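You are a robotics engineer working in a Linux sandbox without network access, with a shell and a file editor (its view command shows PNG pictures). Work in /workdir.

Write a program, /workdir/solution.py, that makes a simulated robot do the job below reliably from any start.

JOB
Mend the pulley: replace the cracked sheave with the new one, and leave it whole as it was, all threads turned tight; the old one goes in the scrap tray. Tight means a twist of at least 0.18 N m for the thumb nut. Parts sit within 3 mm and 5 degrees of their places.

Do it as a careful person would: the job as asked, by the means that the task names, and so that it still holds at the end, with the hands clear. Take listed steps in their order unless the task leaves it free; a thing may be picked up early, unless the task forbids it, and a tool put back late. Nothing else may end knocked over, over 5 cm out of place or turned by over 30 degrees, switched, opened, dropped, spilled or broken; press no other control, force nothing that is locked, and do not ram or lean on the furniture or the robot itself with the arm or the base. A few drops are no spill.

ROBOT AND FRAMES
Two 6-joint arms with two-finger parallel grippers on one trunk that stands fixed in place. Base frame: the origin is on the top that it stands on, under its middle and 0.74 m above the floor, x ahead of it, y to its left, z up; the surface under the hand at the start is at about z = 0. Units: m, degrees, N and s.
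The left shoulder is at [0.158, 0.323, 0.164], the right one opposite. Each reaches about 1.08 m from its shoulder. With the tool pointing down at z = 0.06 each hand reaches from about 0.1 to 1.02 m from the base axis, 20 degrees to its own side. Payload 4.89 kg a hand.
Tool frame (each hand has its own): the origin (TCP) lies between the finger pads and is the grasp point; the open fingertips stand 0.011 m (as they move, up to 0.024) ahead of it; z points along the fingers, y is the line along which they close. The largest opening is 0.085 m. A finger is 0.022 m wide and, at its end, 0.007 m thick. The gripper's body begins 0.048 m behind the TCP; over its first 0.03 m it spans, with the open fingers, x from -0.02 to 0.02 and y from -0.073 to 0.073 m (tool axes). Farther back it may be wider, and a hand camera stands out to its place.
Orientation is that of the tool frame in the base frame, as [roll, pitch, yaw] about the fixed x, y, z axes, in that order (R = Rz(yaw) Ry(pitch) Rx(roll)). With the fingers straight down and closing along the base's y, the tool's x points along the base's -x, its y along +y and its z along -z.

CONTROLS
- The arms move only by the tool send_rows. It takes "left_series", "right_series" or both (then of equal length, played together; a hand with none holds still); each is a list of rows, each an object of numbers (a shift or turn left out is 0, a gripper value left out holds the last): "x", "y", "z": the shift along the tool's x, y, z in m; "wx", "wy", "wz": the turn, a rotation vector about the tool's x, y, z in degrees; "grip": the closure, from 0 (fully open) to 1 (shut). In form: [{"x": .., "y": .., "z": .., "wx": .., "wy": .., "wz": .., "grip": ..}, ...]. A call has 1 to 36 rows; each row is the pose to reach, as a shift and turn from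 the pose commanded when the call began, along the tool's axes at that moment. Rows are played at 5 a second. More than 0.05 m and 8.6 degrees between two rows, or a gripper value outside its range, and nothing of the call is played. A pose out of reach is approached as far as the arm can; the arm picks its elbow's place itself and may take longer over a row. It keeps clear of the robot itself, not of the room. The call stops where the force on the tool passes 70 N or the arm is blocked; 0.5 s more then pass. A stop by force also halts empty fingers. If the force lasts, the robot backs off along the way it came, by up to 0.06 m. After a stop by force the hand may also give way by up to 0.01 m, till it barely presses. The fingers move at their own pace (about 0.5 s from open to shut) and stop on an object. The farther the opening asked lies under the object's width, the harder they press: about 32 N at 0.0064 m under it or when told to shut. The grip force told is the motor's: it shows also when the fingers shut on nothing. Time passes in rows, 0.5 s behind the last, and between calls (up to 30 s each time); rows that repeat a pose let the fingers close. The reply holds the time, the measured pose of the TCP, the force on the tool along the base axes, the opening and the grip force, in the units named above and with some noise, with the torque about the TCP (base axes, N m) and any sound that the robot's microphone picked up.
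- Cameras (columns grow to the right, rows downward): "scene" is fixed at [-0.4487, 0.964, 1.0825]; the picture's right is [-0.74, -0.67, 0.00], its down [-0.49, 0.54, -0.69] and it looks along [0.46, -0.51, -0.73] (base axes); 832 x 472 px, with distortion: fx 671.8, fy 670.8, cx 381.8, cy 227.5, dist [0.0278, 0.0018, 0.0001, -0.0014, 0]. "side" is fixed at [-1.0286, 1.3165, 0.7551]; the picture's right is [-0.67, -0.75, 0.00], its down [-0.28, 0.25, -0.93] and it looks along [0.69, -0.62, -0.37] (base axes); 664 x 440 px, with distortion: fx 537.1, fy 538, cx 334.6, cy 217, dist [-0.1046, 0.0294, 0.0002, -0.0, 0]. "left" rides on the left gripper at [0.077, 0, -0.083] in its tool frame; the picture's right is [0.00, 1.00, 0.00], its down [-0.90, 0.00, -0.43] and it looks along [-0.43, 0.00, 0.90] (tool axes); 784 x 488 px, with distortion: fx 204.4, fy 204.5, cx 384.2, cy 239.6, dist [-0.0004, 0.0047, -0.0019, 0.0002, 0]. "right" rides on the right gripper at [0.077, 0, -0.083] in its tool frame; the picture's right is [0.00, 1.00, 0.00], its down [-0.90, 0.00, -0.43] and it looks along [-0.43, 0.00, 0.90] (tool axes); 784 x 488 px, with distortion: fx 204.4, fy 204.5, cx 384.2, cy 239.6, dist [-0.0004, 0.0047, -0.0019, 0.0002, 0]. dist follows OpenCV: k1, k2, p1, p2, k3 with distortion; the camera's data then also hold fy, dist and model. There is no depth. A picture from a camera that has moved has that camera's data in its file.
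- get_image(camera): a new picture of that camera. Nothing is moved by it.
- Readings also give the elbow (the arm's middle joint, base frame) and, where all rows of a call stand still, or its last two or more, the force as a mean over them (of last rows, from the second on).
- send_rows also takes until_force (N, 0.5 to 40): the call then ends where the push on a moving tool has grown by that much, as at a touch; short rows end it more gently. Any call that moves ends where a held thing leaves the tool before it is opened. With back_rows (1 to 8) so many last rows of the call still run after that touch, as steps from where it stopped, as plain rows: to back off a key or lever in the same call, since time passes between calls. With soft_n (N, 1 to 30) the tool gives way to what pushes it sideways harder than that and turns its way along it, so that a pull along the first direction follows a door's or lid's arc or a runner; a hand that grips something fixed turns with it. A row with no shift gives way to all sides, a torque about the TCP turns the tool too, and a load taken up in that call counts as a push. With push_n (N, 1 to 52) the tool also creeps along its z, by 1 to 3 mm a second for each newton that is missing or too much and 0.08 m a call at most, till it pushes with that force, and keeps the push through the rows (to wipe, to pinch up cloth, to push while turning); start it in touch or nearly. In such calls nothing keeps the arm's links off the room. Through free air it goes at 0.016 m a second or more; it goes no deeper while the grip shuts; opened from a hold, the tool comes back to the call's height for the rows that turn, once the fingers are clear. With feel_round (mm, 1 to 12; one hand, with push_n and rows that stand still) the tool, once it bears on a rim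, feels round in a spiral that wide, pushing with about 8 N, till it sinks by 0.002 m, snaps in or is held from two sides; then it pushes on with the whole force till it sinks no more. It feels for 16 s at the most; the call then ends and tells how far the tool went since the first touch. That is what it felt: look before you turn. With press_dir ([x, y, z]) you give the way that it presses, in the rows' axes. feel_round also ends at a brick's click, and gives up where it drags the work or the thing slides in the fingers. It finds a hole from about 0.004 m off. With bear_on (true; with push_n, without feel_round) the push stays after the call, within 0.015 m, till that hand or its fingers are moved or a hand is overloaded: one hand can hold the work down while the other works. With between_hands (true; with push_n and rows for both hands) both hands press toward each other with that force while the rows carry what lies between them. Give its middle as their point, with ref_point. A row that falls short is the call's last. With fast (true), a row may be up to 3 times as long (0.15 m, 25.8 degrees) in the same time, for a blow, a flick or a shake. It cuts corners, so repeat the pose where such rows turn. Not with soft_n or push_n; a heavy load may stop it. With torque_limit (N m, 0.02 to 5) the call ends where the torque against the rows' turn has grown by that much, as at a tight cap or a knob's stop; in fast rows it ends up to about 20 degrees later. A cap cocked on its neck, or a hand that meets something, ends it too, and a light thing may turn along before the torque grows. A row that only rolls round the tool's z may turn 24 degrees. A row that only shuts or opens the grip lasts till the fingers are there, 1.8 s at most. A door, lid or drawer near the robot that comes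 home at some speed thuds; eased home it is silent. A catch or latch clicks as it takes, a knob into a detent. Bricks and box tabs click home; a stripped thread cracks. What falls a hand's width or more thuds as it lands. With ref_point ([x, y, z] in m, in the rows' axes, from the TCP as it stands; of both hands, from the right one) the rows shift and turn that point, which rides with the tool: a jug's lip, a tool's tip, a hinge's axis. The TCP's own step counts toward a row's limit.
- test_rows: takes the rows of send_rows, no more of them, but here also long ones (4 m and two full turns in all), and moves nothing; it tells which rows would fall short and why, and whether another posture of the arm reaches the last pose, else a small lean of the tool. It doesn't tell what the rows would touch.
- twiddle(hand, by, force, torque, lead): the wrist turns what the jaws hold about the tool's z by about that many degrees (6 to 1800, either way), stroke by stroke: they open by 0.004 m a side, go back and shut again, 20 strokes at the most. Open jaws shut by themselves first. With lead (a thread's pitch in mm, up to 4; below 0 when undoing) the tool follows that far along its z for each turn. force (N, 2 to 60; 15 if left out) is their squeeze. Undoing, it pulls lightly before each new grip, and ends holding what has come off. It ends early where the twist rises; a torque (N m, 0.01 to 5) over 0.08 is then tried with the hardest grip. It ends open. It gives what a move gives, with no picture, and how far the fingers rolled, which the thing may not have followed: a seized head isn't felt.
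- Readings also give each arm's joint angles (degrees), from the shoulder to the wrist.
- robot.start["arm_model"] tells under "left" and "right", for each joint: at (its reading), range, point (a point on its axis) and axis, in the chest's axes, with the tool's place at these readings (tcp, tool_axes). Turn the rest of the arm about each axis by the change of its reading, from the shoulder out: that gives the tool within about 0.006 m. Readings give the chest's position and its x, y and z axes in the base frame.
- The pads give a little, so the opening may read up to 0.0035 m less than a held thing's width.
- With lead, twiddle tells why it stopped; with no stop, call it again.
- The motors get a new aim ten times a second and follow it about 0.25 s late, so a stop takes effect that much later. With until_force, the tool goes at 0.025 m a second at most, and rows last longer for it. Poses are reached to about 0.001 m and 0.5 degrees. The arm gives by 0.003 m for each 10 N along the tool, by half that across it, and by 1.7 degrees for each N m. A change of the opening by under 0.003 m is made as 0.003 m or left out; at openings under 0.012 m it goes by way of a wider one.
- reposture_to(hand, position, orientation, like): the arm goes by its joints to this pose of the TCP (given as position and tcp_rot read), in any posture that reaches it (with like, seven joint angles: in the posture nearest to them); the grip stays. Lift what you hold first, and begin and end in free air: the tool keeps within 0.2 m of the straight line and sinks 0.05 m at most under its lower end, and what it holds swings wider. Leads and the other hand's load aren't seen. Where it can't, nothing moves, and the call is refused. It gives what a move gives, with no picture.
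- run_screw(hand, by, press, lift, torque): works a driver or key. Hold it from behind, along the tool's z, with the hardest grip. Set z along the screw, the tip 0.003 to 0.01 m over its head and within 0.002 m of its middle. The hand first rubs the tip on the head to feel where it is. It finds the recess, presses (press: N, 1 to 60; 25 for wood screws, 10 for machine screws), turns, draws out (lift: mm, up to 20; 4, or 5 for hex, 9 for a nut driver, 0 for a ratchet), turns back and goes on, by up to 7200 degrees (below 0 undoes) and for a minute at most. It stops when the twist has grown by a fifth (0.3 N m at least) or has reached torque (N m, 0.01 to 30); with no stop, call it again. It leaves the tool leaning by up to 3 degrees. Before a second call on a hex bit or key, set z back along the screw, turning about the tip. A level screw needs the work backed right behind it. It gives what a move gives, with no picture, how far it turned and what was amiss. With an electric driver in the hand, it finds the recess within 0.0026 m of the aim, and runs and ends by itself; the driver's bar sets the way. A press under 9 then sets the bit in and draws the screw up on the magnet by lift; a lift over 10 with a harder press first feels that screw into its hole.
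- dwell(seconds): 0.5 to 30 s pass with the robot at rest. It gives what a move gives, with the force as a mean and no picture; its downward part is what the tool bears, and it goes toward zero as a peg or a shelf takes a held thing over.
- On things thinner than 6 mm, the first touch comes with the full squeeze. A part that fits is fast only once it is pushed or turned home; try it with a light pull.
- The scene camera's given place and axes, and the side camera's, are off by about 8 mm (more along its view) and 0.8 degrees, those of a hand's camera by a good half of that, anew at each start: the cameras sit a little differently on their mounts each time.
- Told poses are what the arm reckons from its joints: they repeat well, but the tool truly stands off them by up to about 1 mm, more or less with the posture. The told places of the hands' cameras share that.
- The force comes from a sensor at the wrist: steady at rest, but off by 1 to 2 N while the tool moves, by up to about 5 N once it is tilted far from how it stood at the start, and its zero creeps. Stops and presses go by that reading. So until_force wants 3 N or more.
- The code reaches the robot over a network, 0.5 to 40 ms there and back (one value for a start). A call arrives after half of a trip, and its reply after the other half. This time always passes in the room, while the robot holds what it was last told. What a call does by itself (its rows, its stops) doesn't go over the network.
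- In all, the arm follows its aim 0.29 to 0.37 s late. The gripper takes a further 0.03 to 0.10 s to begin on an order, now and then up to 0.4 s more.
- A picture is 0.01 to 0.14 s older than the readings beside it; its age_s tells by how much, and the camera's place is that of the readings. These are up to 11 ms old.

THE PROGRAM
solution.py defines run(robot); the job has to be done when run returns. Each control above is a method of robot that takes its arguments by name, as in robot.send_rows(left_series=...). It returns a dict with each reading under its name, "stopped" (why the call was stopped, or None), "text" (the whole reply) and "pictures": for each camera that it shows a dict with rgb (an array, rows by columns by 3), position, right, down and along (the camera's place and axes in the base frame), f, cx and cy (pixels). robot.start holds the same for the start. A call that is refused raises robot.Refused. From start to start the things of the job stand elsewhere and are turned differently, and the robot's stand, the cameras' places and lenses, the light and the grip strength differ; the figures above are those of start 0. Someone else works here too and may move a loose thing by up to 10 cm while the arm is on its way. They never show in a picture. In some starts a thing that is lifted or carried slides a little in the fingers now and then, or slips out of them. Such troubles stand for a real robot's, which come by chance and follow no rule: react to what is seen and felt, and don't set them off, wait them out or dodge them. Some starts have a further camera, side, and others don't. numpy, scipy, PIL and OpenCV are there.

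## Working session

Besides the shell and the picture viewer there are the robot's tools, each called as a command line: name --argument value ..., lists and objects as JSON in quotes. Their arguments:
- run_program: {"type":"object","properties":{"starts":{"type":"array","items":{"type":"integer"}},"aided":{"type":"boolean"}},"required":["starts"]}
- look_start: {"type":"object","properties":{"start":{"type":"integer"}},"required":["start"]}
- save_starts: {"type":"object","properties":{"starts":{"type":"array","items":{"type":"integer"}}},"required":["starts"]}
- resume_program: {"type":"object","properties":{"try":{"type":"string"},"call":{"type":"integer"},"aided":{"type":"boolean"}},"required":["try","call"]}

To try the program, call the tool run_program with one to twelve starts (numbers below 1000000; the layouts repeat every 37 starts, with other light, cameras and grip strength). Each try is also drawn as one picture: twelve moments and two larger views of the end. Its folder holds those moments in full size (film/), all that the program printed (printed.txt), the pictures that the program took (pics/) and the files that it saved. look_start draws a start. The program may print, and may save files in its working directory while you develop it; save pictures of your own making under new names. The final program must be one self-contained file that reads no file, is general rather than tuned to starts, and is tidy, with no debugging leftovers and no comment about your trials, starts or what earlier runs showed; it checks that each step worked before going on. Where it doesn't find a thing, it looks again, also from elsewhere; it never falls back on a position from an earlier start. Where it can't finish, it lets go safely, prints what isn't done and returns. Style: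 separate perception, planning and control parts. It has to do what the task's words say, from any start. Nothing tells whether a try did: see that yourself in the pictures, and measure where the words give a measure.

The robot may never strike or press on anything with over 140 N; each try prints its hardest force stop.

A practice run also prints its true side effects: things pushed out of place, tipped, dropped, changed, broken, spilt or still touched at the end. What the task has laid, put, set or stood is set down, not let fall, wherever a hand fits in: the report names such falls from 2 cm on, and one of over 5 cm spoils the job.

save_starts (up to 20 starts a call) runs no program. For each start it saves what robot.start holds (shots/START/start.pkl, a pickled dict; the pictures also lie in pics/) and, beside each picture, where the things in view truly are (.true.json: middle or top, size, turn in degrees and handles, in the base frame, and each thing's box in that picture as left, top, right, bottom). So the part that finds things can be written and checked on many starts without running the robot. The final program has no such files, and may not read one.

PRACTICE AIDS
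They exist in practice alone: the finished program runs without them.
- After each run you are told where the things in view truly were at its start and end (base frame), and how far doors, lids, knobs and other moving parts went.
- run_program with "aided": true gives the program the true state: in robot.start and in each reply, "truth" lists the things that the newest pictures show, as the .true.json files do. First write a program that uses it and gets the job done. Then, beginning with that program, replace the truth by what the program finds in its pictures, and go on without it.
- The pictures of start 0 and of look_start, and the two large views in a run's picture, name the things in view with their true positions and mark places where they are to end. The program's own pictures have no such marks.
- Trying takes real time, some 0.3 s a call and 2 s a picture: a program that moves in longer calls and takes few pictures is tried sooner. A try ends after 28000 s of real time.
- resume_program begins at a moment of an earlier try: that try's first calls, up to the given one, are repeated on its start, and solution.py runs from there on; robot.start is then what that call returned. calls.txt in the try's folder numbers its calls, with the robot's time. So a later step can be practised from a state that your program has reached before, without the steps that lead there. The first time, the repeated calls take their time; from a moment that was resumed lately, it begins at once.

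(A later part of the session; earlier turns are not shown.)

run_program --starts '[8,12,37,1,15,22,30,13,28,36]' --aided true

```text
start 8: the program ran to its end; ended at 970 s after 563 calls; force stops 0; side effects: none; picture: runs/027_start8/film.png
truly, at the start (base frame, m): pulley shell middle [0.283, 0.121, 0.037], turned -118.0 degrees; sheave middle [0.346, 0.439, 0.007], turned 109.0 degrees; middle plate middle [0.274, 0.102, 0.039], turned -118.0 degrees; sheave middle [0.274, 0.102, 0.043], turned -118.0 degrees; outer cheek middle [0.274, 0.102, 0.055], turned -118.0 degrees; thumb nut middle [0.295, 0.143, 0.066], turned -118.0 degrees; thumb nut middle [0.252, 0.062, 0.066], turned -118.0 degrees; cracked sheave middle [0.274, 0.102, 0.019], turned -118.0 degrees; scrap top [0.317, -0.14, 0.004], turned -90.0 degrees; leaflet middle [0.568, 0.134, 0.133], turned -86.0 degrees; scrap tray middle [0.317, -0.14, 0.015], turned -90.0 degrees
truly, at the end (base frame, m): pulley shell middle [0.283, 0.12, 0.037], turned -118.0 degrees; sheave middle [0.273, 0.102, 0.019], turned 76.0 degrees; middle plate middle [0.273, 0.102, 0.039], turned -118.0 degrees; sheave middle [0.273, 0.102, 0.043], turned 134.0 degrees; outer cheek middle [0.273, 0.102, 0.055], turned -118.0 degrees; thumb nut middle [0.295, 0.143, 0.066], turned -72.0 degrees; thumb nut middle [0.252, 0.061, 0.066], turned 165.0 degrees; cracked sheave middle [0.317, -0.141, 0.011], turned -92.0 degrees; scrap top [0.317, -0.14, 0.004], turned -90.0 degrees; scrap tray middle [0.317, -0.14, 0.015], turned -90.0 degrees
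Mishap: the second thumb nut slipped from the fingers.
Mishap: the upper sheave slipped from the fingers.
Mishap: the upper sheave slipped from the fingers.
Mishap: the middle plate slipped from the fingers.
Mishap: the lower sheave slipped from the fingers.
Mishap: the new sheave slipped from the fingers.
Mishap: the new sheave slipped from the fingers.
Mishap: the middle plate slipped from the fingers.
Mishap: the outer cheek slipped from the fingers.
Mishap: the outer cheek slipped from the fingers.
Mishap: the second thumb nut slipped from the fingers.
The first thumb nut is tight: 0.29 N m.
The second thumb nut is tight: 0.33 N m.
The pulley is mended.

start 12: the program ran to its end; ended at 915 s after 502 calls; force stops 0; side effects: none; picture: runs/027_start12/film.png
truly, at the start (base frame, m): pulley shell middle [0.194, 0.083, 0.037], turned -66.0 degrees; sheave middle [0.085, 0.276, 0.007], turned 1.0 degrees; middle plate middle [0.203, 0.064, 0.039], turned -66.0 degrees; sheave middle [0.203, 0.064, 0.043], turned -66.0 degrees; outer cheek middle [0.203, 0.064, 0.055], turned -66.0 degrees; thumb nut middle [0.184, 0.106, 0.066], turned -66.0 degrees; thumb nut middle [0.221, 0.022, 0.066], turned -66.0 degrees; cracked sheave middle [0.203, 0.064, 0.019], turned -66.0 degrees; scrap top [0.217, -0.19, 0.004], turned -90.0 degrees; leaflet middle [0.45, 0.121, 0.133], turned -90.0 degrees; scrap tray middle [0.217, -0.19, 0.015], turned -90.0 degrees
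truly, at the end (base frame, m): pulley shell middle [0.195, 0.082, 0.037], turned -66.0 degrees; middle plate middle [0.204, 0.063, 0.039], turned -66.0 degrees; outer cheek middle [0.204, 0.063, 0.055], turned -66.0 degrees; thumb nut middle [0.185, 0.105, 0.066], turned -137.0 degrees; thumb nut middle [0.222, 0.021, 0.066], turned -161.0 degrees; cracked sheave middle [0.218, -0.189, 0.011], turned 60.0 degrees; scrap top [0.217, -0.19, 0.004], turned -90.0 degrees; scrap tray middle [0.217, -0.19, 0.015], turned -90.0 degrees; leaflet middle [0.45, 0.121, 0.133], turned -90.0 degrees
Mishap: the new sheave slipped from the fingers.
Mishap: the first thumb nut slipped from the fingers.
Mishap: the outer cheek slipped from the fingers.
Mishap: the outer cheek slipped from the fingers.
Mishap: the middle plate slipped from the fingers.
Mishap: the middle plate slipped from the fingers.
Mishap: the lower sheave slipped from the fingers.
Mishap: the middle plate slipped from the fingers.
The first thumb nut is tight: 0.27 N m.
The second thumb nut is tight: 0.28 N m.
The pulley is mended.

start 37: the program ran to its end; ended at 606 s after 285 calls; force stops 0; side effects: ab worn was dropped, not set down; picture: runs/027_start37/film.png
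truly, at the start (base frame, m): pulley shell middle [0.12, 0.159, 0.037], turned -55.0 degrees; sheave middle [-0.051, 0.469, 0.007], turned 10.0 degrees; middle plate middle [0.132, 0.142, 0.039], turned -55.0 degrees; sheave middle [0.132, 0.142, 0.043], turned -55.0 degrees; outer cheek middle [0.132, 0.142, 0.055], turned -55.0 degrees; thumb nut middle [0.105, 0.18, 0.066], turned -55.0 degrees; thumb nut middle [0.159, 0.105, 0.066], turned -55.0 degrees; cracked sheave middle [0.132, 0.142, 0.019], turned -55.0 degrees; scrap top [0.117, -0.14, 0.004], turned -90.0 degrees; leaflet middle [0.396, 0.212, 0.133], turned -89.0 degrees; scrap tray middle [0.117, -0.14, 0.015], turned -90.0 degrees
truly, at the end (base frame, m): pulley shell middle [0.121, 0.159, 0.037], turned -55.0 degrees; sheave middle [0.179, 0.254, 0.01], turned 176.0 degrees; middle plate middle [0.372, -0.096, 0.012], turned -55.0 degrees; sheave middle [0.264, -0.071, 0.007], turned -85.0 degrees; outer cheek middle [0.215, 0.037, 0.008], turned -25.0 degrees; thumb nut middle [0.144, 0.013, 0.01], turned -40.0 degrees; thumb nut middle [0.024, 0.18, 0.01], turned -108.0 degrees; cracked sheave middle [0.132, 0.094, 0.023], turned 63.0 degrees; scrap top [0.117, -0.14, 0.004], turned -90.0 degrees; scrap tray middle [0.117, -0.14, 0.015], turned -90.0 degrees
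Mishap: the new sheave slipped from the fingers.
Mishap: the left hand fell short.
Mishap: the first thumb nut slipped from the fingers.
Mishap: the second thumb nut slipped from the fingers.
Mishap: the outer cheek slipped from the fingers.
Mishap: the upper sheave slipped from the fingers.
Mishap: the middle plate slipped from the fingers.
Mishap: the lower sheave slipped from the fingers.
Stopped: the lower sheave can't be found. Not done: put the cracked sheave in the scrap tray; put the pulley together with the new sheave; turn the thumb nuts tight; leave the pulley in its place and check it.

start 1: the program ran to its end; ended at 635 s after 312 calls; force stops 0; side effects: none; picture: runs/027_start1/film.png
truly, at the start (base frame, m): pulley shell middle [0.121, 0.102, 0.037], turned -94.0 degrees; sheave middle [-0.072, 0.277, 0.007], turned 116.0 degrees; middle plate middle [0.12, 0.081, 0.039], turned -94.0 degrees; outer cheek middle [0.12, 0.081, 0.055], turned -94.0 degrees; thumb nut middle [0.123, 0.127, 0.066], turned -94.0 degrees; thumb nut middle [0.117, 0.035, 0.066], turned -94.0 degrees; leaflet middle [0.386, 0.199, 0.133], turned -93.0 degrees
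truly, at the end (base frame, m): pulley shell middle [0.126, 0.1, 0.037], turned -90.0 degrees; sheave middle [-0.072, 0.277, 0.007], turned 116.0 degrees; middle plate middle [0.189, -0.124, 0.014], turned -110.0 degrees; sheave middle [0.283, -0.094, 0.007], turned -107.0 degrees; outer cheek middle [0.121, 0.252, 0.008], turned 0.0 degrees; thumb nut middle [0.179, -0.058, 0.01], turned -103.0 degrees; thumb nut middle [0.086, 0.129, 0.01], turned -110.0 degrees; cracked sheave middle [0.126, 0.079, 0.019], turned -90.0 degrees; scrap top [0.092, -0.189, 0.004], turned -83.0 degrees; scrap tray middle [0.092, -0.189, 0.015], turned -83.0 degrees
Mishap: the first thumb nut slipped from the fingers.
Mishap: the second thumb nut slipped from the fingers.
Mishap: the fingers didn't shut on the second thumb nut.
Mishap: the middle plate slipped from the fingers.
Mishap: the middle plate isn't where it was seen.
Mishap: the fingers didn't shut on the middle plate.
Mishap: the fingers didn't shut on the middle plate.
Stopped: the middle plate can't be found. Not done: take the pulley apart; put the cracked sheave in the scrap tray; put the pulley together with the new sheave; turn the thumb nuts tight; leave the pulley in its place and check it.

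start 15: the program ran to its end; ended at 1093 s after 583 calls; force stops 0; side effects: none; picture: runs/027_start15/film.png
truly, at the start (base frame, m): pulley shell middle [0.18, 0.239, 0.037], turned -34.0 degrees; sheave middle [0.028, 0.231, 0.007], turned -7.0 degrees; middle plate middle [0.197, 0.227, 0.039], turned -34.0 degrees; sheave middle [0.197, 0.227, 0.043], turned -34.0 degrees; outer cheek middle [0.197, 0.227, 0.055], turned -34.0 degrees; thumb nut middle [0.159, 0.253, 0.066], turned -34.0 degrees; thumb nut middle [0.235, 0.201, 0.066], turned -34.0 degrees; cracked sheave middle [0.197, 0.227, 0.019], turned -34.0 degrees; scrap top [0.167, -0.14, 0.004], turned -90.0 degrees; leaflet middle [0.437, 0.205, 0.133], turned -98.0 degrees; scrap tray middle [0.167, -0.14, 0.015], turned -90.0 degrees
truly, at the end (base frame, m): pulley shell middle [0.18, 0.237, 0.037], turned -34.0 degrees; sheave middle [0.197, 0.226, 0.019], turned -131.0 degrees; middle plate middle [0.197, 0.226, 0.039], turned -35.0 degrees; sheave middle [0.197, 0.226, 0.043], turned -78.0 degrees; outer cheek middle [0.198, 0.226, 0.055], turned -35.0 degrees; thumb nut middle [0.159, 0.252, 0.066], turned 103.0 degrees; thumb nut middle [0.235, 0.2, 0.066], turned 59.0 degrees; cracked sheave middle [0.168, -0.122, 0.011], turned -61.0 degrees; scrap top [0.167, -0.14, 0.004], turned -90.0 degrees; scrap tray middle [0.167, -0.14, 0.015], turned -90.0 degrees
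Mishap: the second thumb nut slipped from the fingers.
Mishap: the middle plate slipped from the fingers.
Mishap: the middle plate slipped from the fingers.
Mishap: the middle plate slipped from the fingers.
Mishap: the upper sheave slipped from the fingers.
Mishap: the first thumb nut slipped from the fingers.
Mishap: the first thumb nut slipped from the fingers.
Mishap: the first thumb nut slipped from the fingers.
Mishap: the second thumb nut slipped from the fingers.
Mishap: the second thumb nut slipped from the fingers.
The first thumb nut is tight: 0.30 N m.
The second thumb nut is tight: 0.27 N m.
The pulley is mended.

start 22: the program ran to its end; ended at 1042 s after 565 calls; force stops 0; side effects: none; picture: runs/027_start22/film.png
truly, at the start (base frame, m): pulley shell middle [0.119, 0.043, 0.037], turned -103.0 degrees; sheave middle [0.195, 0.359, 0.007], turned 158.0 degrees; middle plate middle [0.114, 0.023, 0.039], turned -103.0 degrees; outer cheek middle [0.114, 0.023, 0.055], turned -103.0 degrees; thumb nut middle [0.125, 0.068, 0.066], turned -103.0 degrees; thumb nut middle [0.103, -0.022, 0.066], turned -103.0 degrees; scrap top [0.117, -0.19, 0.004], turned -90.0 degrees; leaflet middle [0.378, 0.106, 0.133], turned -87.0 degrees; scrap tray middle [0.117, -0.19, 0.015], turned -90.0 degrees
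truly, at the end (base frame, m): pulley shell middle [0.119, 0.043, 0.037], turned -103.0 degrees; sheave middle [0.115, 0.023, 0.019], turned -105.0 degrees; middle plate middle [0.114, 0.023, 0.039], turned -103.0 degrees; sheave middle [0.115, 0.023, 0.043], turned -75.0 degrees; outer cheek middle [0.114, 0.023, 0.055], turned -103.0 degrees; thumb nut middle [0.125, 0.068, 0.066], turned 15.0 degrees; thumb nut middle [0.104, -0.022, 0.066], turned 123.0 degrees; cracked sheave middle [0.117, -0.185, 0.011], turned -90.0 degrees; scrap top [0.117, -0.19, 0.004], turned -90.0 degrees; scrap tray middle [0.117, -0.19, 0.015], turned -90.0 degrees; leaflet middle [0.378, 0.106, 0.133], turned -87.0 degrees
Mishap: the first thumb nut slipped from the fingers.
Mishap: the outer cheek slipped from the fingers.
Mishap: the upper sheave slipped from the fingers.
Mishap: the upper sheave slipped from the fingers.
Mishap: the upper sheave slipped from the fingers.
Mishap: the middle plate slipped from the fingers.
Mishap: the middle plate slipped from the fingers.
Mishap: the middle plate slipped from the fingers.
Mishap: the first thumb nut slipped from the fingers.
Mishap: the first thumb nut slipped from the fingers.
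Mishap: the first thumb nut slipped from the fingers.
The first thumb nut is tight: 0.26 N m.
The second thumb nut is tight: 0.31 N m.
The pulley is mended.

start 30: the program ran to its end; ended at 561 s after 276 calls; force stops 0; side effects: ab middle is still touched; picture: runs/027_start30/film.png
truly, at the start (base frame, m): pulley shell middle [0.143, 0.17, 0.037], turned -77.0 degrees; sheave middle [-0.076, 0.44, 0.007], turned 96.0 degrees; middle plate middle [0.148, 0.15, 0.039], turned -77.0 degrees; sheave middle [0.148, 0.15, 0.043], turned -77.0 degrees; outer cheek middle [0.148, 0.15, 0.055], turned -77.0 degrees; thumb nut middle [0.137, 0.194, 0.066], turned -77.0 degrees; thumb nut middle [0.158, 0.105, 0.066], turned -77.0 degrees; cracked sheave middle [0.148, 0.15, 0.019], turned -77.0 degrees; scrap top [0.117, -0.14, 0.004], turned -90.0 degrees; leaflet middle [0.384, 0.123, 0.133], turned -87.0 degrees; scrap tray middle [0.117, -0.14, 0.015], turned -90.0 degrees
truly, at the end (base frame, m): pulley shell middle [0.14, 0.17, 0.037], turned -73.0 degrees; sheave middle [0.049, 0.169, 0.01], turned 124.0 degrees; middle plate middle [0.42, -0.18, 0.042], turned -120.0 degrees; sheave middle [0.23, 0.027, 0.009], turned -178.0 degrees; outer cheek middle [0.277, -0.168, 0.005], turned 0.0 degrees; thumb nut middle [0.048, 0.239, 0.01], turned -55.0 degrees; thumb nut middle [0.192, 0.264, 0.01], turned -57.0 degrees; cracked sheave middle [0.146, 0.15, 0.019], turned -73.0 degrees; scrap top [0.117, -0.14, 0.004], turned -90.0 degrees; leaflet middle [0.384, 0.123, 0.133], turned -87.0 degrees; scrap tray middle [0.117, -0.14, 0.015], turned -90.0 degrees
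Mishap: the left hand fell short.
Mishap: the new sheave slipped from the fingers.
Mishap: the upper sheave slipped from the fingers.
Mishap: the middle plate slipped from the fingers.
Mishap: the middle plate slipped from the fingers.
Mishap: the middle plate didn't come to stand where it should.
Mishap: the middle plate didn't come to stand where it should.
Mishap: the middle plate didn't come to stand where it should.
Mishap: the middle plate didn't come to stand where it should.
Stopped: the middle plate didn't come to stand where it should. Not done: take the pulley apart; put the cracked sheave in the scrap tray; put the pulley together with the new sheave; turn the thumb nuts tight; leave the pulley in its place and check it.
Mishap: the middle plate didn't come to stand where it should.
Mishap: the middle plate didn't come to stand where it should.
Mishap: the middle plate didn't come to stand where it should.
Mishap: the middle plate didn't come to stand where it should.
The hands couldn't be taken clear: the middle plate didn't come to stand where it should.

start 13: the program ran to its end; ended at 524 s after 254 calls; force stops 0; side effects: none; picture: runs/027_start13/film.png
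truly, at the start (base frame, m): pulley shell middle [0.175, 0.153, 0.037], turned -93.0 degrees; sheave middle [0.16, 0.522, 0.007], turned -55.0 degrees; middle plate middle [0.173, 0.133, 0.039], turned -93.0 degrees; sheave middle [0.173, 0.133, 0.043], turned -93.0 degrees; outer cheek middle [0.173, 0.133, 0.055], turned -93.0 degrees; thumb nut middle [0.176, 0.178, 0.066], turned -93.0 degrees; thumb nut middle [0.171, 0.087, 0.066], turned -93.0 degrees; cracked sheave middle [0.173, 0.133, 0.019], turned -93.0 degrees; scrap top [0.167, -0.14, 0.004], turned -90.0 degrees; leaflet middle [0.452, 0.19, 0.133], turned -93.0 degrees; scrap tray middle [0.167, -0.14, 0.015], turned -90.0 degrees
truly, at the end (base frame, m): pulley shell middle [0.172, 0.153, 0.037], turned -91.0 degrees; sheave middle [0.096, 0.216, 0.01], turned 155.0 degrees; middle plate middle [0.288, -0.12, 0.012], turned -90.0 degrees; sheave middle [0.012, 0.193, 0.007], turned -60.0 degrees; outer cheek middle [0.204, 0.3, 0.008], turned 0.0 degrees; thumb nut middle [0.253, 0.132, 0.01], turned -70.0 degrees; thumb nut middle [0.096, 0.132, 0.01], turned -74.0 degrees; cracked sheave middle [0.169, 0.115, 0.038], turned -9.0 degrees; scrap top [0.167, -0.14, 0.004], turned -90.0 degrees; scrap tray middle [0.167, -0.14, 0.015], turned -90.0 degrees
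Mishap: the outer cheek slipped from the fingers.
Mishap: the fingers didn't shut on the outer cheek.
Mishap: the fingers met something on their way to the outer cheek.
Mishap: the lower sheave slipped from the fingers.
Stopped: the lower sheave can't be found. Not done: put the cracked sheave in the scrap tray; put the pulley together with the new sheave; turn the thumb nuts tight; leave the pulley in its place and check it.

start 28: the program ran to its end; ended at 1119 s after 649 calls; force stops 0; side effects: none; picture: runs/027_start28/film.png
truly, at the start (base frame, m): pulley shell middle [0.214, 0.057, 0.037], turned -62.0 degrees; sheave middle [0.009, 0.302, 0.007], turned 82.0 degrees; middle plate middle [0.224, 0.038, 0.039], turned -62.0 degrees; sheave middle [0.224, 0.038, 0.043], turned -62.0 degrees; outer cheek middle [0.224, 0.038, 0.055], turned -62.0 degrees; thumb nut middle [0.203, 0.079, 0.066], turned -62.0 degrees; thumb nut middle [0.245, -0.003, 0.066], turned -62.0 degrees; cracked sheave middle [0.224, 0.038, 0.019], turned -62.0 degrees; scrap top [0.217, -0.24, 0.004], turned -90.0 degrees; leaflet middle [0.466, 0.013, 0.133], turned -97.0 degrees; scrap tray middle [0.217, -0.24, 0.015], turned -90.0 degrees
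truly, at the end (base frame, m): pulley shell middle [0.214, 0.057, 0.037], turned -63.0 degrees; sheave middle [0.224, 0.038, 0.019], turned 71.0 degrees; middle plate middle [0.224, 0.038, 0.039], turned -62.0 degrees; sheave middle [0.224, 0.038, 0.043], turned -75.0 degrees; outer cheek middle [0.224, 0.038, 0.055], turned -63.0 degrees; thumb nut middle [0.203, 0.079, 0.066], turned 42.0 degrees; thumb nut middle [0.245, -0.003, 0.066], turned -28.0 degrees; cracked sheave middle [0.233, -0.225, 0.011], turned -150.0 degrees; scrap top [0.217, -0.24, 0.004], turned -90.0 degrees; scrap tray middle [0.217, -0.24, 0.015], turned -90.0 degrees; leaflet middle [0.466, 0.013, 0.133], turned -97.0 degrees
Mishap: the new sheave slipped from the fingers.
Mishap: the second thumb nut slipped from the fingers.
Mishap: the outer cheek slipped from the fingers.
Mishap: the outer cheek slipped from the fingers.
Mishap: the middle plate slipped from the fingers.
Mishap: the lower sheave slipped from the fingers.
Mishap: the new sheave slipped from the fingers.
Mishap: the upper sheave slipped from the fingers.
The first thumb nut is tight: 0.27 N m.
Mishap: the second thumb nut took a twist of only 0.12 N m.
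The first thumb nut is tight: 0.41 N m.
The second thumb nut is tight: 0.33 N m.
The pulley is mended.

start 36: the program ran to its end; ended at 1019 s after 540 calls; force stops 0; side effects: none; picture: runs/027_start36/film.png
truly, at the start (base frame, m): pulley shell middle [0.195, 0.154, 0.037], turned -110.0 degrees; sheave middle [0.225, 0.417, 0.007], turned 86.0 degrees; middle plate middle [0.188, 0.134, 0.039], turned -110.0 degrees; outer cheek middle [0.188, 0.134, 0.055], turned -110.0 degrees; thumb nut middle [0.204, 0.177, 0.066], turned -110.0 degrees; thumb nut middle [0.172, 0.091, 0.066], turned -110.0 degrees; scrap top [0.167, -0.19, 0.004], turned -90.0 degrees; leaflet middle [0.4, 0.19, 0.133], turned -94.0 degrees
truly, at the end (base frame, m): pulley shell middle [0.195, 0.154, 0.037], turned -110.0 degrees; sheave middle [0.188, 0.135, 0.019], turned -44.0 degrees; middle plate middle [0.188, 0.135, 0.039], turned -110.0 degrees; sheave middle [0.188, 0.135, 0.043], turned -80.0 degrees; outer cheek middle [0.188, 0.134, 0.055], turned -110.0 degrees; thumb nut middle [0.204, 0.178, 0.066], turned -12.0 degrees; thumb nut middle [0.172, 0.092, 0.066], turned 73.0 degrees; cracked sheave middle [0.168, -0.173, 0.011], turned -119.0 degrees; scrap top [0.167, -0.19, 0.004], turned -90.0 degrees; scrap tray middle [0.167, -0.19, 0.015], turned -90.0 degrees
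Mishap: the upper sheave slipped from the fingers.
Mishap: the upper sheave slipped from the fingers.
Mishap: the upper sheave slipped from the fingers.
Mishap: the middle plate slipped from the fingers.
Mishap: the middle plate slipped from the fingers.
Mishap: the outer cheek slipped from the fingers.
Mishap: the outer cheek slipped from the fingers.
Mishap: the first thumb nut slipped from the fingers.
Mishap: the first thumb nut slipped from the fingers.
The first thumb nut is tight: 0.27 N m.
The second thumb nut is tight: 0.29 N m.
The pulley is mended.
```

```bash
cd /workdir; ls; wc -l src/*; cat build.sh; cat dev/inject.py; ls runs | tail -12
```

```text
build.sh
dev
pics
runs
shots
solution.py
src
start0
   309 src/a_base.py
   611 src/b_vision.py
   616 src/c_plan.py
   153 src/d_control.py
   696 src/e_task.py
  2385 total
#!/bin/bash
cd /workdir/src
cat $(ls [a-e]_*.py) > /tmp/sol.py
if [ "$1" = dev ]; then cat /tmp/sol.py ../dev/hook.py > ../solution.py; fi
if [ "$1" = final ]; then cp /tmp/sol.py ../solution.py; fi
if [ "$1" = inject ]; then cat /tmp/sol.py ../dev/hook.py ../dev/inject.py > ../solution.py; fi
if [ "$1" = exp ]; then cat /tmp/sol.py ../dev/hook.py ../dev/exp.py > ../solution.py; fi


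# ---- dev fault injection: let go of a carried part now and then (not in the final file) ----
import random as _random
_R = _random.Random(int(abs(time.time()) * 1000) % 100000); _DROP = {"rows": None, "job": None, "count": {}}
_take = Job.take
def _take2(self, part):
    n = _DROP["count"].get(part.name, 0)
    _DROP.update(job=self, rows=_R.randint(4, 13) if _R.random() < _P and n < 3 else None)
    _take(self, part)
Job.take = _take2
_getattr = _Robot.__getattr__
def _getattr2(s, name):
    f = _getattr(s, name)
    if name != "send_rows": return f
    def call(**k):
        h = "left" if "left_series" in k else "right"
        arm = _DROP["job"] and getattr(_DROP["job"], h).arm
        if not arm or arm.load is None or _DROP["rows"] is None: return f(**k)
        if "until_force" in k:
            _DROP["rows"] = None; return f(**k)
        rows = k[h + "_series"]
        if _DROP["rows"] > len(rows):
            _DROP["rows"] -= len(rows); return f(**k)
        rows = rows[:_DROP["rows"]]; rows[-1]["grip"] = 1 - (arm.load.width + 0.012) / 0.085
        k[h + "_series"] = rows; _DROP["rows"] = None
        _DROP["count"][arm.load.name] = _DROP["count"].get(arm.load.name, 0) + 1
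        rep = dict(f(**k)); rep["stopped"] = "injected"
        return rep
    return call
_Robot.__getattr__ = _getattr2
_P = 0.45
026_start7
026_start8
027_start1
027_start12
027_start13
027_start15
027_start22
027_start28
027_start30
027_start36
027_start37
027_start8
```

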